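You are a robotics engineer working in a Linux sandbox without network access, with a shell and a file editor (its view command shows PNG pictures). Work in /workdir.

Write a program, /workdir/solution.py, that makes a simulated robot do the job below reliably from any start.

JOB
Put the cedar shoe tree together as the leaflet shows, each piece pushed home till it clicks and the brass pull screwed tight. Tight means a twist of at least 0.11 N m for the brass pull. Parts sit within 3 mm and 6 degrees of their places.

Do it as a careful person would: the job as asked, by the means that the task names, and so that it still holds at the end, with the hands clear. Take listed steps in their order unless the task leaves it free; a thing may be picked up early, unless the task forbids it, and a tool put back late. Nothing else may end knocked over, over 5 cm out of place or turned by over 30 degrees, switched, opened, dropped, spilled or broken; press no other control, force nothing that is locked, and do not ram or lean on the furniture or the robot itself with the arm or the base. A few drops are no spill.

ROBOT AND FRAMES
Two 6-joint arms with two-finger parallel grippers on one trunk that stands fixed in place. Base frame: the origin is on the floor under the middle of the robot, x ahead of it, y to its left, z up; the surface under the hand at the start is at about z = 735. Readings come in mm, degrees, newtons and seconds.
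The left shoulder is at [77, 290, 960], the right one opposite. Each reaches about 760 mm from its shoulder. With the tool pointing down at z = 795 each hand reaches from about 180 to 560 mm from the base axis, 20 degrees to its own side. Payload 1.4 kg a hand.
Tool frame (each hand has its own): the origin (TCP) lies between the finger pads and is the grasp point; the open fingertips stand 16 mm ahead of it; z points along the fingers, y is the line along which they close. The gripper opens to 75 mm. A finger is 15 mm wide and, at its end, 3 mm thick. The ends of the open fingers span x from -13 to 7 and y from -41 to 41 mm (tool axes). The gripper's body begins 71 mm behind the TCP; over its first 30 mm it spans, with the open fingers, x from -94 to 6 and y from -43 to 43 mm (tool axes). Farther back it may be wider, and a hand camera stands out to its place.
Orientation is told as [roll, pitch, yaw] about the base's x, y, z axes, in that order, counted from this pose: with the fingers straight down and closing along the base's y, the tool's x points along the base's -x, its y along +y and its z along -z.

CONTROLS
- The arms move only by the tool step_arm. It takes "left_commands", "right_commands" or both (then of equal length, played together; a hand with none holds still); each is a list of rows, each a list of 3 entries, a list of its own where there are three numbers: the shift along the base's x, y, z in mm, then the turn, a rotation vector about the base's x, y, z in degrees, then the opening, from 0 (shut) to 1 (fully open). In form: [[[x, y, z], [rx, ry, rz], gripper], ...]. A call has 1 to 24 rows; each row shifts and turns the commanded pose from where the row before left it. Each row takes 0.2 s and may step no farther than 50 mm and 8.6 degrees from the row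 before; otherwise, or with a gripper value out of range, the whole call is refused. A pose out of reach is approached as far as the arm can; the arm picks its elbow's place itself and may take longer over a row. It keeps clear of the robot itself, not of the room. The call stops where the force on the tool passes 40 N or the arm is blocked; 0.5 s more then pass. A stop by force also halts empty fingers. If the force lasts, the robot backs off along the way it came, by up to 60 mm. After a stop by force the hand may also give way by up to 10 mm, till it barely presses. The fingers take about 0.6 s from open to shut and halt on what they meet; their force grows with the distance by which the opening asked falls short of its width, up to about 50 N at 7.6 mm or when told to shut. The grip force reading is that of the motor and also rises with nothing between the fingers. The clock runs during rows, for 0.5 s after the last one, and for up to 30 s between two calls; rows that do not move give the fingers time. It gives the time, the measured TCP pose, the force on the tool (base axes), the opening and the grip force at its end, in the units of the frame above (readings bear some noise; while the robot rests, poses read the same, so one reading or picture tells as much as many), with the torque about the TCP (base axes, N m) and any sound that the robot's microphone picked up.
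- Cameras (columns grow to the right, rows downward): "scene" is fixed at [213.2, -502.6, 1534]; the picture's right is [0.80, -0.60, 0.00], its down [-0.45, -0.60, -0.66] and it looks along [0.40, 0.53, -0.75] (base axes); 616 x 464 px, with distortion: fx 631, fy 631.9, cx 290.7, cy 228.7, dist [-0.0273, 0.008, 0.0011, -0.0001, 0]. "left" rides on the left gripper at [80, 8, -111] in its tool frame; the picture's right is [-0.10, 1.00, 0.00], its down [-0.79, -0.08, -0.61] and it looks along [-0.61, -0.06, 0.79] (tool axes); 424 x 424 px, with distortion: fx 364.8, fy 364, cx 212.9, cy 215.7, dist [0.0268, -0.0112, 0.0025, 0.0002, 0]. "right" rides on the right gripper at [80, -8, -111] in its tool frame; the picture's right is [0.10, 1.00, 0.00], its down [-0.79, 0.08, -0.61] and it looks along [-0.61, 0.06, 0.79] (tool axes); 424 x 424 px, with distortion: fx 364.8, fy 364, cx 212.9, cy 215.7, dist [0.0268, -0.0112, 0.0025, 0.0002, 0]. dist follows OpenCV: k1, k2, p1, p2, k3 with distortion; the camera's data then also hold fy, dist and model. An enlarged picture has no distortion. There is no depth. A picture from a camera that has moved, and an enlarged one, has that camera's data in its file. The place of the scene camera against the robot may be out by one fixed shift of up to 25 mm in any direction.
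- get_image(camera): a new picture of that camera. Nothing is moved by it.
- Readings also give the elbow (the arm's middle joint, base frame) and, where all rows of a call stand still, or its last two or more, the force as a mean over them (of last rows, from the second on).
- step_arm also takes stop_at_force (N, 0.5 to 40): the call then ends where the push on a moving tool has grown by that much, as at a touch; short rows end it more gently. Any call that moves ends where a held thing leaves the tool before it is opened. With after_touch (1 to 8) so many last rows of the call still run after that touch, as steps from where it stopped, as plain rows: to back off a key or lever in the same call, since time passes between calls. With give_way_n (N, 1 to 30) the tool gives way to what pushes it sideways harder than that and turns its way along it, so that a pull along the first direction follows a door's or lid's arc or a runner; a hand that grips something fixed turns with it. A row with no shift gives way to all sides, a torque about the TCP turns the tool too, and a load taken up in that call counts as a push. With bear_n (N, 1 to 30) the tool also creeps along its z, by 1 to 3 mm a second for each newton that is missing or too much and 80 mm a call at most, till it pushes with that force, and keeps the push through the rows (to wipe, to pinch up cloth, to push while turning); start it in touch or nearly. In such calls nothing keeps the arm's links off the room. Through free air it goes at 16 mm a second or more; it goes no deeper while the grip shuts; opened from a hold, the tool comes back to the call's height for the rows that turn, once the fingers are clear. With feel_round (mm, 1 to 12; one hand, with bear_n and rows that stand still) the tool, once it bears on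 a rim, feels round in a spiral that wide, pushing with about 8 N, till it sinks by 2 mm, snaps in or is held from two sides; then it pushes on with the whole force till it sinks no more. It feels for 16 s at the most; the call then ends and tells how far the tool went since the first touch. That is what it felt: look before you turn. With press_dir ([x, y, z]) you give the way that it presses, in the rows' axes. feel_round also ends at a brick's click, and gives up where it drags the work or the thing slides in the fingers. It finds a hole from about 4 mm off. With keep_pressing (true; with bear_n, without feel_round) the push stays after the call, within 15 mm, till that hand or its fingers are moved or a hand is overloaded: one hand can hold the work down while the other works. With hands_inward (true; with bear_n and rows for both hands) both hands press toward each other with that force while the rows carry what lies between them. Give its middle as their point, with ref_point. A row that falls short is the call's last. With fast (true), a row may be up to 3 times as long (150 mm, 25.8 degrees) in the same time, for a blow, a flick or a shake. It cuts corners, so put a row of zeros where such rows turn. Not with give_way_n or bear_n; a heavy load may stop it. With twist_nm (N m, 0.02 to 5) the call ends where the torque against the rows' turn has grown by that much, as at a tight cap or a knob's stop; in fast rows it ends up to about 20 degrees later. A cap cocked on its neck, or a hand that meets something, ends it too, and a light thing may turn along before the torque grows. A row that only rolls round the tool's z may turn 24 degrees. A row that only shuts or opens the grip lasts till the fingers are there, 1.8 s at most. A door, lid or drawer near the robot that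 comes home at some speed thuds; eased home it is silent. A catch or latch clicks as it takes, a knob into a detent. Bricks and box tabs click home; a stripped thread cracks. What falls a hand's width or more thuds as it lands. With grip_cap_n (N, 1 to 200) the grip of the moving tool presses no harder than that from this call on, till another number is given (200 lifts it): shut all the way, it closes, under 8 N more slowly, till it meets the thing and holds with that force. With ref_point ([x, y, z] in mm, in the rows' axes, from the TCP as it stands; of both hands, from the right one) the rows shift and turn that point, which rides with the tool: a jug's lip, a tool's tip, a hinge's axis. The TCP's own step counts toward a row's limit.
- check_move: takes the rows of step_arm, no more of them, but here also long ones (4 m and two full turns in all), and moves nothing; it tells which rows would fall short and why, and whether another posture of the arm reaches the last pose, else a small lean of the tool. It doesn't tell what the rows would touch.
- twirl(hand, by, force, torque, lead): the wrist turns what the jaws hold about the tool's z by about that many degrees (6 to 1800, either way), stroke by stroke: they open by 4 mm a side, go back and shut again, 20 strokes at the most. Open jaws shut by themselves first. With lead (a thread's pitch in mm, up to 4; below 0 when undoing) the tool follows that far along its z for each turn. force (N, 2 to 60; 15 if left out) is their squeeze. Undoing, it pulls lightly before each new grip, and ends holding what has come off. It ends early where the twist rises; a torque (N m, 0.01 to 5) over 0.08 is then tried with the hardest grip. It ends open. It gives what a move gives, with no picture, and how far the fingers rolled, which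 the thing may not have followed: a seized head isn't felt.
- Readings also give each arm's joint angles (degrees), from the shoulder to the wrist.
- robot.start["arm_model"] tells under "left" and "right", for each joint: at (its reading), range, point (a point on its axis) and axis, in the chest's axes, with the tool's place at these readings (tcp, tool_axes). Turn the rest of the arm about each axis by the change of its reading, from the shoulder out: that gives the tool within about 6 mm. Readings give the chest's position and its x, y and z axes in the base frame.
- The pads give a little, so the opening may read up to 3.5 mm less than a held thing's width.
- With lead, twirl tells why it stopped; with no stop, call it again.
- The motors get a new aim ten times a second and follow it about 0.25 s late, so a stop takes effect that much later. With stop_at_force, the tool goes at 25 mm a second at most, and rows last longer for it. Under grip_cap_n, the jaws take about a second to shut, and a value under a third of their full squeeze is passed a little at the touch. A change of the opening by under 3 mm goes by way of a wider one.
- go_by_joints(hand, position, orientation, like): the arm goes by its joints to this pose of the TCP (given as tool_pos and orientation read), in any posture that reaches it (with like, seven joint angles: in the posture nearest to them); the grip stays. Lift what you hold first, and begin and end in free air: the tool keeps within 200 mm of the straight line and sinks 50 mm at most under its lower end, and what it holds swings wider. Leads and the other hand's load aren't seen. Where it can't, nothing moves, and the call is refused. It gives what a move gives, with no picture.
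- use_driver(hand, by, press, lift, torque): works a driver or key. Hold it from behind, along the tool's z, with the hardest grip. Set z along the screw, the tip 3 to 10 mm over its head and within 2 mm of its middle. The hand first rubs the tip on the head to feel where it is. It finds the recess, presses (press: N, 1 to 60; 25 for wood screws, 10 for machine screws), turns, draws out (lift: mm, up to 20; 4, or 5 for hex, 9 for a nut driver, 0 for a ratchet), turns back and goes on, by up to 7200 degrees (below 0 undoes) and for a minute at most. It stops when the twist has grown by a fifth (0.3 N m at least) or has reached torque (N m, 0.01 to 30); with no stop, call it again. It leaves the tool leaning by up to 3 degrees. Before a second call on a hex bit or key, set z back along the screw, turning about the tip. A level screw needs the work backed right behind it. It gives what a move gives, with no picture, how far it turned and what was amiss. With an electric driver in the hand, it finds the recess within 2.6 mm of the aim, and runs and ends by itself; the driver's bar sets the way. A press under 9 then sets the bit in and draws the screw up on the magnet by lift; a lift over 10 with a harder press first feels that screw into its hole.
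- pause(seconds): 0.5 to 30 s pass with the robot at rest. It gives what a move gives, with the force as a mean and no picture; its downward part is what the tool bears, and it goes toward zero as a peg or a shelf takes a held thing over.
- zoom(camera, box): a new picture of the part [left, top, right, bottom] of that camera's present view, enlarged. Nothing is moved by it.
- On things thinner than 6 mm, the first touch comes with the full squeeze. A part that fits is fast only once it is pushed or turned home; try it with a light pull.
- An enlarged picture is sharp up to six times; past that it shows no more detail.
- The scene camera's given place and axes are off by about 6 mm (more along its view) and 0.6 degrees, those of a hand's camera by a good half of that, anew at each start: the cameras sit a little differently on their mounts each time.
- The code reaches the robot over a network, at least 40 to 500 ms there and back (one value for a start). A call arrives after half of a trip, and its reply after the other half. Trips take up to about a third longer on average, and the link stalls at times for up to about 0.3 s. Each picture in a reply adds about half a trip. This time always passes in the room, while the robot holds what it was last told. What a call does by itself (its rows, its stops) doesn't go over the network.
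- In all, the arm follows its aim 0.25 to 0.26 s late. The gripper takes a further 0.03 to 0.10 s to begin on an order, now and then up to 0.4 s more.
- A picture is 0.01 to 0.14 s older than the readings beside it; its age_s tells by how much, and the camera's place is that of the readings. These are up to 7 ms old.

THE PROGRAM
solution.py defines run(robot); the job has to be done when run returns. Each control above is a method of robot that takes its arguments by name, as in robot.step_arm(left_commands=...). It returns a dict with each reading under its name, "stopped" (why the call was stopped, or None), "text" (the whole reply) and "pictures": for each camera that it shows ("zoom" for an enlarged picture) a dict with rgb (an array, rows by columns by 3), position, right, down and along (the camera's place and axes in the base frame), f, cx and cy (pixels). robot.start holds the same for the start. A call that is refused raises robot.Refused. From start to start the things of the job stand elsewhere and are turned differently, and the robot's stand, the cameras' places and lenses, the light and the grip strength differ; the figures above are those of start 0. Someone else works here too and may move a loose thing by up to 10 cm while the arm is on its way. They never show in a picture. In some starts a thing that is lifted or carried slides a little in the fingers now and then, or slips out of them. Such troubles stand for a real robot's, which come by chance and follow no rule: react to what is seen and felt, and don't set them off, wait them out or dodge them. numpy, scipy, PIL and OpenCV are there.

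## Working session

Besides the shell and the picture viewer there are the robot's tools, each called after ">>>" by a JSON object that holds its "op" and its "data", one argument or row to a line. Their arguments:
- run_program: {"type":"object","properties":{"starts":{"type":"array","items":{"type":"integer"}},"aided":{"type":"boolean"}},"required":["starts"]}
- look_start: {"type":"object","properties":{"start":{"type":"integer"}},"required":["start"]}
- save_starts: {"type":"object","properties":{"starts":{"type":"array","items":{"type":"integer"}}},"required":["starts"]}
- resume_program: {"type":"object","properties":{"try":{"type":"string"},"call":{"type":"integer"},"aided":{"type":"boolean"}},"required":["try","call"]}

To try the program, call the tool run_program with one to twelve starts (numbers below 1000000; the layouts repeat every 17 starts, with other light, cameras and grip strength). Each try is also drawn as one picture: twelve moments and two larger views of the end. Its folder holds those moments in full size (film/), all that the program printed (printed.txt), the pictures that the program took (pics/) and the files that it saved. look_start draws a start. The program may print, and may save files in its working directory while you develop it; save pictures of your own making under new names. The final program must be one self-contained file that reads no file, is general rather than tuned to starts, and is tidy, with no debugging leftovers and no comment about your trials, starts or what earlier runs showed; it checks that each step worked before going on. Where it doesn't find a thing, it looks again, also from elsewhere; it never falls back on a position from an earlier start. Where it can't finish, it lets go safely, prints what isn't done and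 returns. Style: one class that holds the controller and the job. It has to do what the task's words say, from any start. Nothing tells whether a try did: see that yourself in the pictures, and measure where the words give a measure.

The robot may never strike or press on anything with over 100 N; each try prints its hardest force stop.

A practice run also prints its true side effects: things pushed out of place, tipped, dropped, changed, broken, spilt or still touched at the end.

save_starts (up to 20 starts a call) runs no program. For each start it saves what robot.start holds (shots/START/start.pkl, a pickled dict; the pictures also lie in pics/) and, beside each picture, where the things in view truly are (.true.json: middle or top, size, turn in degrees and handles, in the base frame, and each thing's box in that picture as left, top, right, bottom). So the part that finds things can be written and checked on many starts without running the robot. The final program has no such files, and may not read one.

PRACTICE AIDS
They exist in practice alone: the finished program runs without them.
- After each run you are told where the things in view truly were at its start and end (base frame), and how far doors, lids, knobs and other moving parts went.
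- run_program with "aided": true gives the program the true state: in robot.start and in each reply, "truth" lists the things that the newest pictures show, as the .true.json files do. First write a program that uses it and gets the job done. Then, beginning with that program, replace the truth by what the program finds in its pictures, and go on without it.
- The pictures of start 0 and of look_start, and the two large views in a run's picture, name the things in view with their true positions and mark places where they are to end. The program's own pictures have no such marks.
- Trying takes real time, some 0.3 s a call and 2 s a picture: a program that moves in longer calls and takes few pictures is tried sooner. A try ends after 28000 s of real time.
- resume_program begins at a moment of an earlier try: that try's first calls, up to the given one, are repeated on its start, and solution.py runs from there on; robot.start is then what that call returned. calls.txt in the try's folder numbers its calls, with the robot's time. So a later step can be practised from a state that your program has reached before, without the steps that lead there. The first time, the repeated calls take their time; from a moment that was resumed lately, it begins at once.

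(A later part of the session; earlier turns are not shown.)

View /workdir/scratch/a.png

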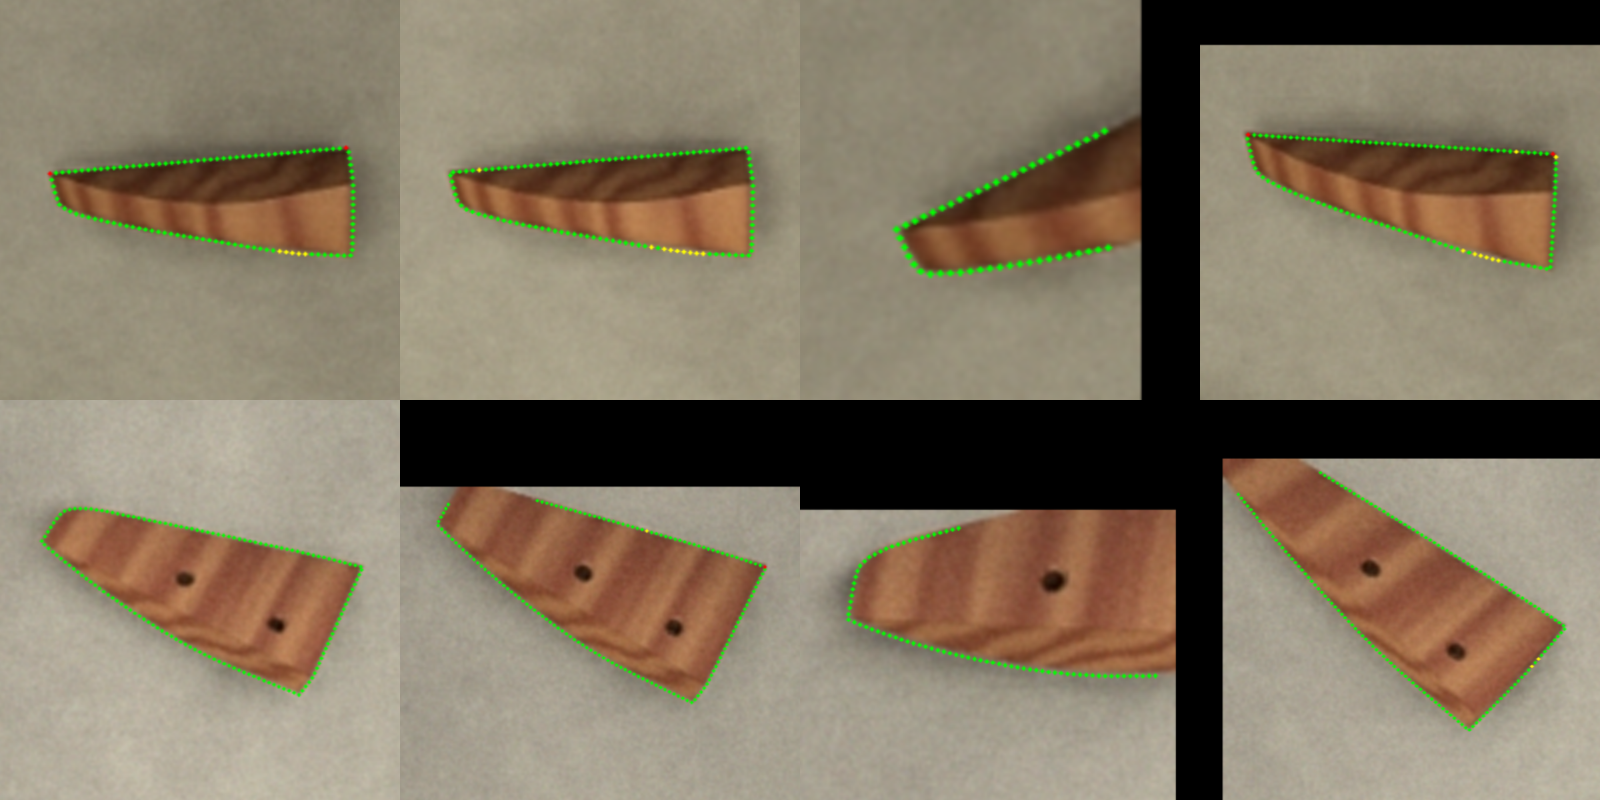

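```bash
cd /workdir && wc -l src/*.py src/shapes.txt solution.py && cat src/00_head.py && cat src/02_helpers.py
```

```text
   109 src/00_head.py
   305 src/02_helpers.py
   392 src/03_core.py
   183 src/04_move.py
   261 src/05_job.py
   348 src/06_steps.py
   103 src/dev.py
     8 src/x1.py
    13 src/x10.py
    19 src/x11.py
    27 src/x12.py
    32 src/x13.py
    24 src/x2.py
    18 src/x3.py
    20 src/x4.py
    18 src/x5.py
    34 src/x6.py
    21 src/x7.py
    58 src/x8.py
    17 src/x9.py
    22 src/xf.py
    33 src/xlib.py
     4 src/xr.py
    34 src/shapes.txt
  1630 solution.py
  3733 total
"""Puts the cedar shoe tree together: side wing, two tubes, heel block, brass pull.

The arms are soft and their readings are some degrees off, so every part is located by fitting
its outline in the hand cameras' pictures. One Kalman filter holds the parts' poses, the arms'
joint offsets and the cameras' mounts. Lengths are in mm, angles in degrees, forces in N.
"""
from functools import partial
from itertools import product
from types import SimpleNamespace as Record

import cv2
import numpy as np
from scipy.ndimage import gaussian_filter1d, map_coordinates
from scipy.spatial import ConvexHull, KDTree
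from scipy.spatial.transform import Rotation

TABLE = 735.0
FULL_GAP = 75.0
DOWN = np.diag([-1.0, 1.0, -1.0, 1.0])
JOINTS = [0, 1, 3, 4, 5, 6]
STIFFNESS = np.array([80.0, 80.0, 80.0, 10.0, 10.0, 10.0])  # N m per radian
FRICTION = np.array([0.18, 0.35, 0.25, 0.2, 0.15, 0.2])  # lag of a moving joint
LEEWAY = np.array([[6, 6, 22, 8, 8, 9], [6, 6, 10, 8, 8, 9]]).T  # kept from the joints' limits

# A finger's sections in the tool frame: z, front x, back x, inner y, outer y.
FINGER = np.array([[16, 3.5, -3.3, 0, 2.5], [15.3, 6.4, -5.3, 0, 2.7], [0, 6.5, -18.7, 0, 4],
                   [-12, 6.3, -29.6, 0.9, 7.7], [-20, 6.9, -34.8, 0.9, 10.5],
                   [-35, 6.8, -49.7, 1.7, 16.9], [-60, 7, -92, 1.5, 27]])
# The gripper's body and its camera: half the width, and the corners' x and z.
HAND = [(45, [(-64, -45), (-94, -62), (-94, -100), (-45, -160), (8, -160), (8, -45)]),
        (20, [(8, -100), (97, -98), (100, -120), (8, -160)])]
STRETCHED = 50  # with its elbow bent less than this, an arm swings easily
SHELF = (185.0, 915.0)  # front and top of the robot's own shelf
LEAFLET = (590.0, 0.35)  # foot and slope of the leaflet, for a hand that leans toward it
# How far beyond its outline a solid of each kind is taken to hide edges.
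MARGINS = {"wood": 1.2, "brass": 1.2, "dark": 0.7, "hole": 2.5}

# Spots on the table to look at, and where a hand hovers to see what it is about to grip.
LOOKOUTS = [("right", (490, -180)), ("left", (460, 80)), ("right", (480, -400)),
            ("right", (590, -50)), ("right", (650, -290)), ("left", (570, 150)),
            ("right", (370, -80)), ("left", (360, 60)), ("right", (350, -300)),
            ("left", (450, 260)), ("left", (290, 260)), ("left", (270, 90)),
            ("right", (270, -100))]
HOVER = (25, 0, -95)
NEAR = 480  # up to here the arms are steady enough to join parts
FARTHEST = 700.0  # beyond this there is only the leaflet, with its drawings of the parts
# Spots of the table that are checked for other things before a part is put down.
CELLS = np.array(list(product(range(220, 560, 8), range(-440, 441, 8), [TABLE])))

# Where the parts belong in the toe's frame, and how deep a tube sits in a block.
WING_SEAT = (0, -0.8, 0)
TUBE_SEATS = [(-35.5, 1, 14), (-35.5, 1, 36)]
HEEL_SEAT = (-68.5, -2.2, 0)
PULL_SEAT = (-90.5, -2.2, 50)
SOCKET = 20.0
# Aims tried one after another at a hole: across the camera's view, and along it.
SEARCH = [(0, 0), (0, 1.8), (0, -1.8), (1.8, 0), (-1.8, 0), (0, 3.6), (0, -3.6), (1.8, 2),
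          (-1.8, 2), (1.8, -2), (-1.8, -2)]
TIGHT = 0.24  # N m as read: the 0.11 asked for, plus the joints' friction and noise

# The ways in which a part can lie, the usual one first.
TUBE_RESTS = [dict(yaws=range(-180, 0, 6), height=height) for height in (13.5, 0.0)]
WING_RESTS = [{}, dict(side=90, tilt=90), dict(side=-90, tilt=126, rock=14),
              dict(side=-90, tilt=141, rock=22)]
HEEL_RESTS = [{}, dict(tilt=90), dict(side=90, tilt=94, rock=12), dict(side=-90, tilt=94, rock=-12)]
PULL_RESTS = [dict(yaws=[0]), dict(yaws=range(0, 360, 20), tilt=74), dict(yaws=[0], tilt=180)]

# How a part is gripped: fingertips' place in its frame, the hand's yaws and leans (the first is
# best), its largest roll, turns of the part that leave its shape alone, how far back the fingers
# clear it, their gap round it, its width, the squeeze.
TOE_GRIP = Record(tip=(37, 11.5, 6), yaws=(180, 174, 186), leans=(22, 16, 10), roll=24, turns=[0],
                  clearance=55, gap=75, width=51, force=40)
PAIR_GRIP = Record(tip=(5, -5, 6), yaws=[180], leans=(20, 14, 26), roll=4, turns=[0],
                   clearance=60, gap=75, width=68, force=40)
WING_GRIP = Record(tip=(36, -28.5, 5), yaws=(180, 174, 168, 162, 186, 192), leans=(20, 15, 10),
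                   roll=20, turns=[0], clearance=55, gap=35, width=24, force=35)
TUBE_GRIP = Record(tip=(-8, 0, -8), yaws=(0, 6, -6), leans=(20, 16), roll=24, turns=(0, 180),
                   clearance=40, gap=30, width=8, force=45)
HEEL_GRIP = Record(tip=(-20, 0, 12), yaws=(0, 6, -6, 12, -12), leans=(16, 12, 8), roll=20,
                   turns=[0], clearance=60, gap=72, width=52, force=40)
SCREW_GRIP = Record(tip=(0, 0, 8), yaws=[0], leans=[0], roll=0, turns=(-30, -60, 0, -90),
                    clearance=45, gap=46, width=24, force=35)
# The parted fingertips, just above the toe's front, before they hold it down. For the long work
# of screwing they are set farther from its nose, since it creeps out from under them.
STEADY_GRIP, LASTING_GRIP = (
    Record(tip=tip, yaws=(180, 170, 190), leans=(38, 34), roll=0, turns=[0], clearance=50, gap=26)
    for tip in [(90, 0, 31), (78, 0, 35)])
# The hand's yaws and leans for laying a part elsewhere, and for tipping a toppled one up.
SHIFTING = [(0, (30, 35, 20, 10)), (180, (30, 20, 10))]
TIPPING = [(180, [42]), (0, [-32])]
TIPPED_BY = 74

# What a piece of work needs round a part: free areas (x from, x to, y from, y to) and hand poses
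# within reach (arm, fingertips, yaw, lean).
WING_WORK = Record(areas=[(-25, 120, -74, 44)],
                   poses=[("right", (36, -52, 13), 180, 20), ("right", (42, -66, 5), 180, 20),
                          ("right", (5, -5, 6), 180, 20), ("right", (37, 11.5, 6), 180, 22),
                          ("right", (65, -5, 87), 180, 20)])
REAR_WORK = Record(areas=[(-10, 120, -46, 42), (-195, 0, -20, 20), (-175, -60, -44, 40)],
                   poses=[("right", (90, 0, 23), 180, 38), ("right", (168, 0, 90), 180, 38),
                          ("right", (5, -5, 6), 180, 20), ("left", (-25, 1, 72), 0, 20),
                          ("left", (-135, 1, 75), 0, 20), ("left", (-43, 1, 6), 0, 20),
                          ("left", (-135, -2, 8), 0, 16), ("left", (-90, -2, 58), -20, 0),
                          ("left", (-90, -2, 90), 30, 0), ("left", (-90, -2, 58), 60, 0)])
# The part of the tube rest that lies under one tube.
BED = [[x, y, 4] for x in range(-44, 45, 11) for y in (-17, 0, 17)]

# Corners of the wooden parts. Toe and wing share a frame: x runs from the rear face to the tip.
# The heel's x points out of its drilled face. All stand on z = 0.

Trouble = RuntimeError


def among(thing, things):
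    return any(thing is other for other in things)


def frame(shift=(0, 0, 0), turn=(0, 0, 0)):
    """A pose from a position and a rotation vector."""
    pose = np.eye(4)
    pose[:3, :3] = cv2.Rodrigues(np.radians(np.asarray(turn, float)))[0]
    pose[:3, 3] = shift
    return pose


def inverse(pose):
    return np.linalg.inv(pose)


def rotvec(matrix):
    return Rotation.from_matrix(matrix[:3, :3]).as_rotvec(degrees=True)


def twist(start, end):
    """Shift and turn from one pose to another, in the first one's axes."""
    step = inverse(start) @ end
    return np.r_[step[:3, 3], rotvec(step)]


def stride(start, end):
    """Shift and turn from one pose to another, in the base's axes."""
    return np.r_[end[:3, 3] - start[:3, 3], rotvec(end[:3, :3] @ start[:3, :3].T)]


def apart(first, second):
    return np.linalg.norm(first[:3, 3] - second[:3, 3])


def nudged(pose, step):
    return pose @ frame(step[:3], step[3:])


def shifted(pose, shift):
    return frame(shift) @ pose


def between(start, end, share):
    step = stride(start, end) * share
    pose = frame(turn=step[3:]) @ start
    pose[:3, 3] = start[:3, 3] + step[:3]
    return pose


def apply(pose, points):
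    return np.asarray(points, float) @ pose[:3, :3].T + pose[:3, 3]


def heading(pose):
    return np.degrees(np.arctan2(pose[1, 0], pose[0, 0]))


def on_table(x, y, yaw):
    return frame((x, y, TABLE), (0, 0, yaw))


def paced(start, goals, speed):
    """Poses a row apart on straight lines through the goals, slower at both ends."""
    poses = [start]
    for goal in goals:
        first, step = poses[-1], stride(poses[-1], goal)
        length = max(np.linalg.norm(step[:3]), 6 * np.linalg.norm(step[3:]))
        if length > 0.01:
            shares = np.linspace(0, 1, 2 + int(length / speed))[1:]
            poses += [between(first, goal, share) for share in shares]
    if len(poses) == 1:
        return poses
    while np.linalg.norm(stride(*poses[-2:])) > 10:
        poses.insert(-1, between(*poses[-2:], 0.55))
    if np.linalg.norm(stride(*poses[:2])) > 20:
        poses.insert(1, between(*poses[:2], 0.35))
    return poses[1:]


def room(site, areas, points):
    """How far each point stays from these areas round a site."""
    x, y, _ = apply(inverse(site), points).T
    return np.min([np.max([x0 - x, x - x1, y0 - y, y - y1], 0) for x0, x1, y0, y1 in areas], 0)


def hand_pose(tip, yaw, lean=0.0, roll=0.0):
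    """The tool with its fingertips at tip, its body toward yaw, leaning to its camera's side."""
    return (frame(tip, (0, 0, yaw)) @ frame(turn=(roll, 0, 0)) @ frame(turn=(0, -lean, 0))
            @ DOWN @ frame((0, 0, -16)))


def piece(points, material, axis=(0, 0, 1)):
    """A convex solid with its corners, its bounding planes and, if it is round, its axis."""
    hull = ConvexHull(points)
    planes = np.unique(hull.equations.round(4), axis=0)
    return Record(points=np.asarray(points, float)[hull.vertices], planes=planes,
                  material=material, axis=np.array(axis, float))


def carved(corners):
    return piece([[float(v) for v in c.split(",")] for c in corners.split()], "wood")


def turned(profile, pose=np.eye(4), material="brass"):
    """A round piece from (z, radius) pairs."""
    angles = np.radians(np.arange(0, 360, 15))
    rings = [np.c_[r * np.cos(angles), r * np.sin(angles), z + 0 * angles] for z, r in profile]
    return piece(apply(pose, np.vstack(rings)), material, pose[:3, 2])


def placed(part, pose):
    return piece(apply(pose, part.points), part.material, pose[:3, :3] @ part.axis)


def resting(pieces, yaws=range(0, 360, 12), side=0, tilt=0, rock=0, height=0.0):
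    """A way to lie: tilted toward one side, rolled on along that side, so high over the table.
    The yaws are those at which it looks different."""
    pose = frame(turn=tilt * frame(turn=(0, 0, side))[:3, 1]) @ frame(turn=(0, 0, -rock))
    lowest = min(apply(pose, part.points)[:, 2].min() for part in pieces)
    return Record(pose=shifted(pose, (0, 0, height - lowest)), yaws=yaws, side=side, tilt=tilt)


def rest_of(thing, pose):
    """The thing's way to lie that is nearest to this pose."""
    return min(thing.rests, key=lambda rest: np.linalg.norm(
        (pose[2] - rest.pose[2] - (0, 0, 0, TABLE)) * (30, 30, 30, 1)))


def settled(thing, pose):
    """Where a thing comes to lie that is let go at this pose."""
    rest = rest_of(thing, pose)
    yaw = heading(pose @ inverse(rest.pose)) if len(rest.yaws) > 1 else 0.0
    return on_table(*pose[:2, 3], yaw) @ rest.pose


def toppled(thing):
    return thing is not None and not thing.holder and thing.pose[2, 2] < 0.9


def relay_grip(thing, rest, yaw, leans):
    """A grip round the middle of a thing that lies this way; the leans count from the vertical."""
    points, lowest = thing.pieces[0].points, 1 + 6.5 * abs(np.sin(np.radians(leans[0])))
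    yaw, leans = rest.side + yaw, np.add(leans, rest.tilt * np.cos(np.radians(yaw)))
    pose = hand_pose((points.min(0) + points.max(0)) / 2, yaw, leans[0])
    tip, width = apply(pose, (3, 0, 27)), np.ptp(points @ pose[:3, 1])
    tip += rest.pose[2, :3] * max(0.0, lowest - apply(rest.pose, tip)[2])
    turns = (20, 0, 40, 60, 80, -20, -40, -60, -80) if len(rest.yaws) == 1 else [0]
    return Record(tip=tip, yaws=[yaw], leans=leans, roll=0, turns=turns, clearance=width / 2 + 33,
                  gap=min(width + 22, FULL_GAP), width=width, force=35)


def gripper_pieces(gap):
    """Both fingertips first, then the rest of the fingers and the body."""
    levels = [np.array([[x, y + gap / 2, z] for x in (front, back) for y in (inner, outer)])
              for z, front, back, inner, outer in FINGER]
    spans = [levels[:3]] + [levels[i:i + 2] for i in range(2, len(levels) - 1)]
    fingers = [piece(np.vstack(span) * [1, side, 1], "dark") for span in spans for side in (1, -1)]
    body = [[x, y, z] for x in (-94, 8) for y in (-80, 80) for z in (-100, -58)]
    return fingers + [piece(body, "dark")]


def forward(arm, q):
    """Tool pose and Jacobian (per degree) at these joint angles."""
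    pose, axes, points = np.eye(4), [], []
    for axis, point, angle in zip(arm.axes, arm.points, q - arm.zero):
        axes.append(pose[:3, :3] @ axis)
        points.append(apply(pose, point))
        joint = frame(turn=axis * angle)
        joint[:3, 3] = point - joint[:3, :3] @ point
        pose = pose @ joint
    pose = pose @ arm.zero_pose
    axes = np.array(axes)
    return pose, np.vstack([np.radians(np.cross(axes, pose[:3, 3] - points)).T, axes.T])


def joints_for(arm, goal, q, margin=0.0):
    """Joint angles near q that come nearest to this tool pose, and by how much they miss it."""
    weight = np.array([1, 1, 1, 4, 4, 4.0])
    low, high = (arm.limits + margin * np.array([1, -1])).T
    q = np.clip(q, low, high)
    for _ in range(40):
        pose, jacobian = forward(arm, q)
        miss = stride(pose, goal) * weight
        jacobian, damping = jacobian * weight[:, None], 0.03 + 0.005 * np.linalg.norm(miss)
        for _ in range(3):
            step = np.linalg.solve(jacobian.T @ jacobian + damping * np.eye(6), jacobian.T @ miss)
            barred = ((q <= low) & (step < 0)) | ((q >= high) & (step > 0))
            if not barred.any():
                break
            jacobian[:, barred] = 0
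        if np.abs(step).max() < 0.001:
            break
        q = np.clip(q + step * min(1.0, 20 / np.abs(step).max()), low, high)
    return q, np.linalg.norm(miss)


def attainable(arm, pose, q):
    """The nearest pose that the arm reaches from these joint angles, short of its limits."""
    return forward(arm, joints_for(arm, pose, q, LEEWAY - 3.0)[0])[0]


def camera_pose(picture):
    axes = np.transpose([picture["right"], picture["down"], picture["along"]])
    return frame(picture["position"], rotvec(axes))


def project(view, points):
    return points[:, :2] / np.maximum(points[:, 2:], 1.0) * view.focal + view.centre


def sample(image, pixels):
    return map_coordinates(image, [pixels[..., 1], pixels[..., 0]], order=1, mode="nearest")


def shows(mask, pixels):
    column, row = np.moveaxis(pixels.round().astype(int), -1, 0)
    return mask[row.clip(0, mask.shape[0] - 1), column.clip(0, mask.shape[1] - 1)]


def colour_maps(view, rgb, table):
    """Per material: a signal that falls across its edge, where it is, and where it is not."""
    red, green, blue = (rgb * table[1] / table).transpose(2, 0, 1)
    r, g, b = ((cv2.GaussianBlur(rgb, (0, 0), 0.8) + 6) / table).transpose(2, 0, 1)
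    ruddy, yellow = np.log(r / g), np.log(g / b)
    view.signal = {"wood": red - green, "brass": green - 0.27 * red - 0.9 * blue,
                   "dark": -0.5 * red, "hole": -0.5 * red}
    view.patch = {"wood": (ruddy > 0.22) & (yellow < 0.55), "brass": yellow > 0.48}
    view.inside = {"wood": view.patch["wood"], "dark": (r < 0.55) & (ruddy < 0.2), "hole": r < 0.35,
                   "brass": (yellow > 0.6) | ((b < 0.55) & (yellow > 2 * ruddy))}
    view.outside = {"wood": (ruddy < 0.12) & (yellow < 0.25), "dark": r > 0.55,
                    "brass": (yellow < 0.42) | (ruddy > 0.3), "hole": (ruddy > 0.22) & (r > 0.2)}
    view.murky = ((g < 0.36) & (ruddy < 0.15) & (yellow < 0.25)) | (r < 0.17)
    view.bare = (g > 0.36) & (np.abs(ruddy) < 0.12) & (np.abs(yellow) < 0.25)


def bare_beside(view, tube):
    """The share of bare table in what shows on both sides of a tube (camera frame)."""
    beside = apply(tube, list(product(range(-30, 31, 6), (-10, 10), [0])))
    return shows(view.bare, project(view, beside)).mean()


def outline(view, part, pose, spacing):
    """Points along a convex piece's outline (camera frame), with outward picture normals."""
    corners = apply(pose, part.points)
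    corners = corners[corners[:, 2] > 12]
    if len(corners) < 4:
        return np.zeros((0, 3)), np.zeros((0, 2))
    pixels = project(view, corners)
    ring = cv2.convexHull(pixels.astype(np.float32), returnPoints=False)[:, 0]
    after = np.roll(ring, -1)
    sides = pixels[after] - pixels[ring]
    lengths = np.linalg.norm(sides, axis=1) + 1e-9
    ends = np.r_[0, np.cumsum(lengths)]
    along = np.arange(spacing / 2, ends[-1], spacing)
    side = np.searchsorted(ends, along) - 1
    share = ((along - ends[side]) / lengths[side])[:, None]
    first, second = corners[ring[side]], corners[after[side]]
    near, far = (1 - share) / first[:, 2:], share / second[:, 2:]
    normals = sides[side][:, ::-1] * [1, -1] / lengths[side, None]
    return (first * near + second * far) / (near + far), normals


def covered(points, material, solids):
    """Which outline points lie behind a solid, or before brass, a hole or their own material."""
    hidden = np.zeros(len(points), bool)
    for kind, planes in solids:
        slope = points @ planes[:, :3].T
        cut = -planes[:, 3] / np.where(np.abs(slope) < 1e-9, 1e-9, slope)
        enter = np.where(slope < 0, cut, 0).max(1)
        leave = np.where(slope > 0, cut, np.inf).min(1)
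        hidden |= (enter < leave) & ((enter < 1) | (kind in (material, "brass", "hole")))
    return hidden


def solid(part, pose, margin):
    planes = part.planes @ inverse(pose)
    planes[:, 3] -= margin
    return part.material, planes


def glancing_rim(part, rays, outward):
    """Width of the rim in which polished brass mirrors its background and so seems to end."""
    slant = 1 - (rays @ part.axis) ** 2 / (rays ** 2).sum(1) + 1e-6
    sideways = np.clip(1 - (outward @ part.axis) ** 2 / slant, 0, 1)
    return 0.11 * (part.material == "brass") * sideways / np.maximum(slant, 0.15)


def find_edges(view, pixels, normals, material, reach):
    """Distance along each normal to the material's edge, and whether there is one."""
    steps = np.arange(-reach - 3, reach + 3.01, 0.5)
    track = pixels[:, None] + normals[:, None] * steps[None, :, None]
    fall = -gaussian_filter1d(sample(view.signal[material], track), 1.6, axis=1, order=1)
    sharp = fall - gaussian_filter1d(fall, 6.0, axis=1) > 0.3
    inside, outside = shows(view.inside[material], track), shows(view.outside[material], track)
    fitting = (inside[:, :-12] | inside[:, 2:-10]) & (outside[:, 12:] | outside[:, 10:-2])
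    score = (fall * sharp)[:, 6:-6] * fitting * np.exp(-0.5 * (steps[6:-6] / reach) ** 2)
    best, index = score.argmax(1) + 6, np.arange(len(pixels))
    before, peak, after = fall[index, best - 1], fall[index, best], fall[index, best + 1]
    fine = np.clip(0.5 * (before - after) / np.minimum(before - 2 * peak + after, -1e-9), -1, 1)
    return steps[best] + 0.5 * fine, score.max(1) > 0.5
```

```bash
cd /workdir && cat src/03_core.py
```

```text
class ShoeTreeJob:
    """The controller (sensing, seeing, moving) and the steps of the job."""

    def __init__(self, robot):
        self.robot = robot
        self.left, self.right = self.arms = [self.make_arm("left", 0), self.make_arm("right", 12)]
        along_x = frame(turn=(0, 90, 0))
        tube = [turned([(-53.5, 2.8), (-51.3, 4.5), (51.3, 4.5), (53.5, 2.8)], along_x)]
        pull = [turned([(12, 7.7), (16, 12.3), (24.3, 12.3), (27.3, 8.5), (28.7, 3)]),
                turned([(0, 7.7), (12, 7.7)])]
        stud = turned([(50, 3), (60.5, 3), (62, 1.8)], frame((-22, 0, 0)))
        self.hand = [piece([[x, y, z] for x, z in corners for y in (-half, half)], "dark")
                     for half, corners in HAND]
        self.things = []
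        self.toe = self.make_thing("toe block", [carved(TOE_CORNERS)], TOE_GRIP)
        self.toe.holes = [turned([(-0.2, 4.8), (0, 4.8)], frame((0, y, z + 0.6)) @ along_x, "hole")
                          for _, y, z in TUBE_SEATS]
        self.wing = self.make_thing("side wing", [carved(WING_CORNERS)], WING_GRIP, WING_RESTS)
        self.heel = self.make_thing("heel block", [carved(HEEL_CORNERS), stud], HEEL_GRIP,
                                    HEEL_RESTS)
        self.tubes = [self.make_thing(name, tube, TUBE_GRIP, TUBE_RESTS, spin=3)
                      for name in ("first tube", "second tube")]
        self.pull = self.make_thing("brass pull", pull, SCREW_GRIP, PULL_RESTS, spin=5)
        self.beds, self.surveyed, self.bare = {}, *np.zeros((2, len(CELLS)), bool)
        arm_spread = [1.5, 2, 2, 2.5, 2.5, 2.5, 4, 3, 5, 0.3, 0.3, 0.3]
        self.cov = np.diag(np.r_[arm_spread, arm_spread, np.zeros(6 * len(self.things))] ** 2)
        self.clicks = self.fitted = 0
        self.sense(robot.start)
        for arm in self.arms:
            arm.command, arm.opening = arm.read, min(1.0, arm.gap / FULL_GAP)
            arm.camera = inverse(arm.read) @ camera_pose(robot.start["pictures"][arm.name])

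    def make_arm(self, name, slot):
        start = self.robot.start
        model = start["arm_model"][name]
        chest = np.eye(4)
        chest[:3, :3], chest[:3, 3] = np.transpose(start["chest axes"]), start["chest position"]
        axes = np.array(model["axis"])[JOINTS] @ chest[:3, :3].T
        tool = Rotation.from_matrix(chest[:3, :3] @ np.transpose(model["tool_axes"]))
        return Record(name=name, slot=slot, zero=np.array(model["at"])[JOINTS],
                      limits=np.array(model["range"])[JOINTS],
                      axes=axes / np.linalg.norm(axes, axis=1)[:, None],
                      points=apply(chest, np.array(model["point"])[JOINTS]),
                      zero_pose=frame(apply(chest, model["tcp"]), tool.as_rotvec(degrees=True)),
                      offsets=np.zeros(6), mount=np.zeros(6), sag=np.zeros(6), way=np.zeros(6),
                      q=None, table_colour=None, calibrated=False, astray=False)

    def make_thing(self, name, pieces, grip, rests=({},), spin=None):
        """spin: the one of its six coordinates that its outline does not show."""
        thing = Record(name=name, pieces=pieces, grip=grip, spin=spin, holes=[], pose=None,
                       origin=None, last=None, holder=None, seen=None,
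                       rests=[resting(pieces, **rest) for rest in rests],
                       slot=24 + 6 * len(self.things), middle=pieces[0].points.mean(0))
        self.things.append(thing)
        return thing

    # ---- What is known: readings and the filter

    def sense(self, reply):
        """Takes in a reply's readings."""
        for arm in self.arms:
            turn = Rotation.from_euler("xyz", reply[arm.name + "_orientation"], degrees=True)
            pose = frame(reply[arm.name + "_tool_pos"], turn.as_rotvec(degrees=True)) @ DOWN
            self.note_pose(arm, pose, np.array(reply[arm.name + "_joint angles"])[JOINTS])
            arm.gap, arm.twist = reply[arm.name + "_finger_gap"], reply[arm.name + "_ft_torque"][2]
        self.clicks += "snap" in reply["text"] or "click" in reply["text"]
        return reply

    def note_pose(self, arm, pose, angles):
        """Notes a tool's pose as read. The joint offsets grow less sure as the arm moves."""
        q = joints_for(arm, pose, angles, -5.0)[0]
        if arm.q is not None:
            moved, index = np.abs(q - arm.q), arm.slot + np.arange(6)
            self.cov[index, index] += (0.002 * moved + 0.0008 * moved.mean()
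                                       + 0.01 * np.minimum(moved, 1.0))
        arm.read, arm.q = pose, q

    def tool(self, arm, change=None):
        """The true pose of an arm's tool."""
        extra = 0 if change is None else change[arm.slot:arm.slot + 6]
        return forward(arm, arm.q + arm.offsets + extra)[0]

    def where(self, thing, change=None):
        """The true pose of a thing in the base frame."""
        pose = thing.pose if change is None else nudged(thing.pose, change[thing.slot:][:6])
        return self.tool(thing.holder, change) @ pose if thing.holder else pose

    def camera(self, view, change=None):
        arm = view.arm
        mount = arm.mount + (0 if change is None else change[arm.slot + 6:arm.slot + 12])
        return self.tool(arm, change) @ shifted(arm.camera, mount[:3]) @ frame(turn=mount[3:])

    def seen_from(self, view, thing, change=None):
        """A thing's pose in the camera's frame; None stands for the camera's own gripper."""
        pose = self.where(thing, change) if thing else self.tool(view.arm, change)
        return inverse(self.camera(view, change)) @ pose

    def sensitivity(self, view, thing, change):
        """How that pose changes with the filter's state."""
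        slots = set(range(view.arm.slot, view.arm.slot + 12))
        if thing:
            slots |= set(range(thing.slot, thing.slot + 6))
            if thing.holder:
                slots |= set(range(thing.holder.slot, thing.holder.slot + 6))
        pose, jacobian = self.seen_from(view, thing, change), np.zeros((6, len(change)))
        for slot in slots:
            probe = change.copy()
            probe[slot] += 0.01
            jacobian[:, slot] = twist(pose, self.seen_from(view, thing, probe)) / 0.01
        return pose, jacobian

    def absorb(self, view, thing, fit):
        """Updates the filter with a fitted outline."""
        change = np.zeros(len(self.cov))
        for _ in range(3):
            pose, jacobian = self.sensitivity(view, thing, change)
            spread = jacobian @ self.cov @ jacobian.T + 0.12 ** 2 * np.eye(6)
            gain = self.cov @ jacobian.T @ np.linalg.inv(np.eye(6) + fit.weight @ spread)
            change = gain @ (fit.pull - fit.weight @ (twist(fit.pose, pose) - jacobian @ change))
        self.cov -= gain @ fit.weight @ jacobian @ self.cov
        self.cov = (self.cov + self.cov.T) / 2
        for arm in self.arms:
            arm.offsets = arm.offsets + change[arm.slot:arm.slot + 6]
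            arm.mount = arm.mount + change[arm.slot + 6:arm.slot + 12]
        for other in self.things:
            if other.pose is not None:
                other.pose = nudged(other.pose, change[other.slot:other.slot + 6])

    def doubt(self, thing, shift, turn, afresh=False):
        """Allows that a thing has moved: along the table, or between the fingers."""
        block = slice(thing.slot, thing.slot + 6)
        if afresh:
            self.cov[block, :] = self.cov[:, block] = 0
        if thing.holder:
            to_thing = np.kron(np.eye(2), thing.pose[:3, :3].T)
            to_thing[:3, 3:] = np.radians(np.cross(thing.pose[:3, :3].T, thing.pose[:3, 3])) * -1
            spread = to_thing * [shift, shift / 3, shift, turn / 2, turn, turn / 2]
        else:
            rise = min(shift, 3.0) * (thing.pose[2, 3] > TABLE + 40 or toppled(thing))
            rock = min(turn, 5.0) * toppled(thing)
            spread = np.kron(np.eye(2), thing.pose[:3, :3].T)
            spread *= [shift, shift, rise, rock, rock, turn]
        if thing.spin:
            spread[thing.spin] = 0
        self.cov[block, block] += spread @ spread.T

    def lay(self, thing, pose, shift=3.0, turn=3.0):
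        """Notes that a thing lies on the table at about this pose."""
        thing.holder, thing.pose = None, settled(thing, pose)
        self.doubt(thing, shift, turn, afresh=True)

    def forget(self, thing):
        """Notes that a thing has to be found anew, and where it was last."""
        if thing.pose is not None:
            thing.last = apply(self.where(thing), thing.middle)[:2]
        thing.holder = thing.pose = None

    # ---- Seeing

    def picture(self, arm):
        """A hand camera's view, taken once the arm has stopped swinging."""
        for _ in range(6):
            before, picture = arm.read, self.robot.get_image(camera=arm.name)["pictures"][arm.name]
            self.note_pose(arm, camera_pose(picture) @ inverse(arm.camera), arm.q)
            if np.linalg.norm(stride(before, arm.read)) < 2.2:
                break
        rgb = picture["rgb"].astype(np.float32)
        view = Record(arm=arm, size=np.array(rgb.shape[1::-1]),
                      focal=np.array([picture["f"], picture.get("fy", picture["f"])]),
                      centre=np.array([picture["cx"], picture["cy"]]))
        lens = np.c_[np.r_[np.diag(view.focal), [[0, 0]]], np.r_[view.centre, 1]]
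        grid = cv2.initUndistortRectifyMap(lens, np.array(picture.get("dist", np.zeros(5))), None,
                                           lens, rgb.shape[1::-1], cv2.CV_32FC1)
        rgb = cv2.remap(rgb, *grid, cv2.INTER_CUBIC, borderMode=cv2.BORDER_REPLICATE).clip(0)
        if arm.table_colour is None:
            arm.table_colour = np.median(rgb[20:170, 60:-60].reshape(-1, 3), axis=0) + 6
        colour_maps(view, rgb, arm.table_colour)
        view.grippers = {hand.name: gripper_pieces(hand.gap) for hand in self.arms}
        return view

    def solids(self, view, apart_from=None):
        """All known things and both grippers, as (piece, pose in the camera's frame)."""
        back, found = inverse(self.camera(view)), []
        for thing in self.things:
            if thing is not apart_from and thing.pose is not None:
                found += [(part, back @ self.where(thing)) for part in thing.pieces + thing.holes]
        for hand in self.arms:
            if hand is not apart_from:
                pose = back @ self.tool(hand)
                found += [(part, pose) for part in view.grippers[hand.name]]
        return found

    def measure(self, view, pieces, pose, reach, others):
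        """Edge offsets (mm) along the visible outline, and how a change of pose moves them."""
        rows, whole = [], 0
        for part in pieces:
            scale = max(apply(pose, part.points)[:, 2].mean(), 60) / view.focal[0]
            points, normals = outline(view, part, pose, max(2.0, 1.2 / scale))
            pixels = project(view, points)
            seam = 2.0 * (part.material == "wood")
            siblings = [solid(other, pose, 0.3 + seam * (other.material == "wood"))
                        for other in pieces if other is not part]
            keep = ~covered(points, part.material, siblings)
            whole += keep.sum()
            keep &= ((pixels > 5) & (pixels < view.size - 6)).all(1)
            keep[keep] = ~covered(points[keep], part.material, others)
            if not keep.any():
                continue
            points, normals, pixels = points[keep], normals[keep], pixels[keep]
            offsets, found = find_edges(view, pixels, normals, part.material,
                                        np.ceil(max(1.5, reach / scale)))
            refuted = (shows(view.outside[part.material] & ~view.murky, pixels - 2.5 * normals)
                       | shows(view.inside[part.material] & ~view.murky, pixels + 2.5 * normals))
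            scales = points[:, 2] / view.focal[0]
            outward = np.c_[normals, -(normals * points[:, :2]).sum(1) / points[:, 2]]
            outward = outward @ pose[:3, :3]
            lever = np.radians(np.cross(apply(inverse(pose), points), outward))
            sector = np.floor(np.arctan2(normals[:, 1], normals[:, 0]) * 4 / np.pi)
            rim = glancing_rim(part, points @ pose[:3, :3], outward)
            table = np.c_[outward, lever, scales, rim, offsets * scales + rim, found, sector]
            rows.append(table[found | refuted])
        rows = np.vstack(rows) if rows else np.zeros((0, 11))
        return rows[:, :8], rows[:, 8], rows[:, 9] > 0, rows[:, 10], whole

    def fit(self, view, thing, pieces, start, spread, reach):
        """Fits an outline from a guessed pose; quality is the share of it that lies on edges."""
        others = [solid(part, pose, MARGINS[part.material])
                  for part, pose in self.solids(view, thing or view.arm)]
        # Beside the pose, two biases are fitted: of all edges, and of the brass's mirroring rim.
        prior = np.diag(1 / np.r_[np.ones(6), 0.3, 0.05 if thing and thing.holder else 1.0] ** 2)
        prior[:6, :6] = np.linalg.inv(spread + 0.12 ** 2 * np.eye(6))
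        state, reaches = np.zeros(8), [reach]
        while reaches[-1] > 0.8:
            reaches.append(reaches[-1] * 0.75)
        for reach in reaches + reaches[-1:] * 2:
            pose = nudged(start, state[:6])
            slopes, offsets, found, sectors, whole = self.measure(view, pieces, pose, reach, others)
            if found.sum() < 8:
                return Record(quality=0.0, shown=len(found) / max(whole, 1), count=len(found))
            pixel, error = slopes[:, 6], offsets - slopes[:, 6:] @ state[6:]
            noise = np.hypot(np.hypot(0.25, 0.5 * pixel), 0.4 * reach)
            weights = found / noise ** 2 / (1 + (2 * error / noise) ** 2)
            normal = slopes.T @ (slopes * weights[:, None])
            state += np.linalg.solve(normal + prior, slopes.T @ (weights * error) - prior @ state)
        pull = slopes.T @ (weights * offsets)
        lump = normal[:6, 6:] @ np.linalg.inv(normal[6:, 6:] + prior[6:, 6:])
        close = found & (np.abs(error) < np.maximum(0.45, 0.8 * pixel) + 0.7 * slopes[:, 7])
        _, sector, crowd = np.unique(sectors, return_inverse=True, return_counts=True)
        quality = np.average(close, weights=1 / np.maximum(crowd[sector], 4))
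        strain = state @ prior @ state
        if among(thing, self.tubes) and not thing.holder:
            # Its outline hardly tells a tube on the rest from one on the table; the ground does.
            raised = np.sign(thing.pose[2, 3] - TABLE - 10)
            quality -= 2 * max(0.0, raised * (bare_beside(view, pose) - 0.55))
        return Record(pose=pose, weight=normal[:6, :6] - lump @ normal[6:, :6],
                      pull=pull[:6] - lump @ pull[6:], shown=len(found) / whole, count=len(found),
                      quality=quality - 0.01 * max(0.0, strain - 20), strain=strain)

    def expect(self, view, thing):
        """Where a thing should show in the camera's frame, and the covariance of that."""
        pose, jacobian = self.sensitivity(view, thing, np.zeros(len(self.cov)))
        return pose, jacobian @ self.cov @ jacobian.T

    def track(self, view, thing, pieces, needed=True):
        """Looks for pieces where they are expected. True: seen; False: gone; None: unclear."""
        before, best = self.cov, None
        for shift, turn, penalty in [(0.15, 0.15, 0.0), (4.0, 6.0, 0.06)][:1 + needed]:
            self.cov = before.copy()
            if thing:
                self.doubt(thing, shift, turn)
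            pose, spread = self.expect(view, thing)
            sigma = np.sqrt(np.abs(np.diag(spread)))
            reach = np.clip(2 * (sigma[:3].max() + 0.8 * sigma[3:].max()), 2.0, 10.0)
            fit = self.fit(view, thing, pieces, pose, spread, reach)
            fit.cov, fit.quality = self.cov, fit.quality - penalty
            fit.hidden = fit.count < (40 if not needed else 10 if fit.shown > 0.2 else 20)
            if not best or (fit.quality > best.quality and not fit.hidden):
                best = fit
            if best.hidden or best.quality > 0.92:
                break
        if best.hidden or best.quality < (0.88 if toppled(thing) else 0.6 if needed else 0.8):
            self.cov = before
            return None if best.hidden or best.quality > 0.5 else False
        self.cov = best.cov
        self.absorb(view, thing, best)
        return True

    def guesses(self, view, thing):
        """Poses on the table at which a thing's shape covers patches of its colour, best first."""
        material, camera = thing.pieces[0].material, self.camera(view)
        mask = cv2.morphologyEx(view.patch[material].astype(np.uint8), cv2.MORPH_CLOSE,
                                np.ones((3, 3)))
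        evidence = 2 * mask.astype(np.float32) - 1
        for part, pose in self.solids(view, thing):
            corners = apply(pose, part.points)
            if (corners[:, 2] > 12).all():
                hull = cv2.convexHull(project(view, corners).astype(np.int32))
                cv2.fillConvexPoly(evidence, hull, 0)
            elif part.material == "dark":
                evidence[view.murky] = 0

        def under(pixel, lying):
            """The thing, lying this way, where its outline shows round this pixel."""
            aim, centre = pixel, apply(lying, thing.middle)
            for _ in range(3):
                ray = camera[:3, :3] @ np.r_[(aim - view.centre) / view.focal, 1]
                spot = camera[:3, 3] + ray * (camera[2, 3] - centre[2]) / max(-ray[2], 0.1)
                pose = shifted(lying, spot - centre)
                corners = apply(inverse(camera) @ pose, thing.pieces[0].points)
                aim = aim + np.clip(pixel - project(view, corners).mean(0), -50, 50)
            return pose

        ways = [on_table(0, 0, yaw) @ rest.pose for rest in thing.rests for yaw in rest.yaws
                if not rest.tilt or thing.last is not None]
        pad, found = 150, []
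        padded = cv2.copyMakeBorder(evidence, pad, pad, pad, pad, cv2.BORDER_CONSTANT, value=0)
        _, _, boxes, middles = cv2.connectedComponentsWithStats((evidence > 0).astype(np.uint8))
        for (x, y, width, height, area), middle in zip(boxes[1:], middles[1:]):
            for lying in ways if area > 60 else []:
                pose = inverse(camera) @ under(middle, lying)
                shapes = [project(view, apply(pose, part.points)) - middle
                          for part in thing.pieces[:2] if part.material == material]
                half = int(np.abs(np.vstack(shapes)).max()) + 5
                if half > pad or pose[2, 3] > 2.1 * (camera[2, 3] - TABLE):
                    continue
                stamp = np.zeros((2 * half + 1, 2 * half + 1), np.float32)
                for shape in shapes:
                    hull = cv2.convexHull((8 * (shape + half)).astype(np.int32))
                    cv2.fillConvexPoly(stamp, hull, 1, shift=3)
                if area < 0.25 * stamp.sum():
                    continue
                rim = cv2.dilate(stamp, np.ones((7, 7))) - stamp
                window = padded[y + pad - half:y + height + pad + half,
                                x + pad - half:x + width + pad + half]
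                scores = cv2.matchTemplate(window, stamp / stamp.sum() - rim / rim.sum(),
                                           cv2.TM_CCORR)
                _, score, _, peak = cv2.minMaxLoc(scores)
                found.append((score, under(np.add(peak, (x, y)), lying)))
        found.sort(key=lambda guess: -guess[0])
        chosen = []
        for score, pose in found:
            gaps = [twist(pose @ frame(thing.middle), other @ frame(thing.middle))
                    for other in chosen]
            new = all(np.linalg.norm(gap[:3]) > 12 or np.linalg.norm(gap[3:]) > 21 for gap in gaps)
            if score > 0.8 and new and pose[0, 3] < FARTHEST and len(chosen) < 10:
                chosen.append(pose)
        if thing is self.pull and self.toe.pose is not None and not among(self.heel, self.things):
            chosen.append(self.over_stud(3, 0))
        return chosen

    def slips(self, thing):
        """Poses to which a held thing may have slid or swung round in the fingers."""
        down = -self.tool(thing.holder)[2, :3] * [1, 0, 1]
        return [frame(down * drop, (0, swing, 0)) @ thing.pose
                for drop in (0, 10, -10, 20) for swing in (0, -15, 15, -30, 30)]

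    def detect(self, view, thing):
        """Looks for a thing anywhere in this picture: on the table, or between the fingers."""
        known, before, fits = thing.pose, self.cov.copy(), []
        for pose in self.slips(thing) if thing.holder else self.guesses(view, thing):
            thing.pose = pose
            self.doubt(thing, 6.0, 8.0, afresh=True)
            fit = self.fit(view, thing, thing.pieces, *self.expect(view, thing), 5.0)
            if fit.quality > 0.75 and (fit.count > 25 if thing.holder else fit.shown > 0.6):
                unusual = not thing.holder and rest_of(thing, pose) is not thing.rests[0]
                fit.guess, fit.score = pose, 100 * fit.quality - fit.strain - 8 * unusual
                fits.append(fit)
        thing.pose, self.cov = known, before
        if not fits:
            return False
        fits.sort(key=lambda fit: -fit.score)
        best = fits[0]
        if known is not None:
            pose, spread = self.expect(view, thing)
            for fit in [fit for fit in fits if fit.quality > best.quality - 0.1]:
                gap = twist(pose, fit.pose)
                blend = np.eye(6) + (spread + np.eye(6)) @ fit.weight
                alike = thing.holder or abs(fit.guess[2, 3] - known[2, 3]) < 5
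                if alike and gap @ fit.weight @ np.linalg.solve(blend, gap) < 25:
                    self.absorb(view, thing, fit)
                    return True
        # Any small brass thing looks somewhat like the pull.
        if thing is self.pull and not thing.holder and (
                best.quality < 0.88 or best.shown < 0.9
                or (best.guess[2, 2] < 0.9 and best.pose[2, 3] > 520)):
            return False
        thing.pose = best.guess
        self.doubt(thing, 8.0 if thing.holder else 50.0, 15.0, afresh=True)
        self.absorb(view, thing, best)
        return True
```

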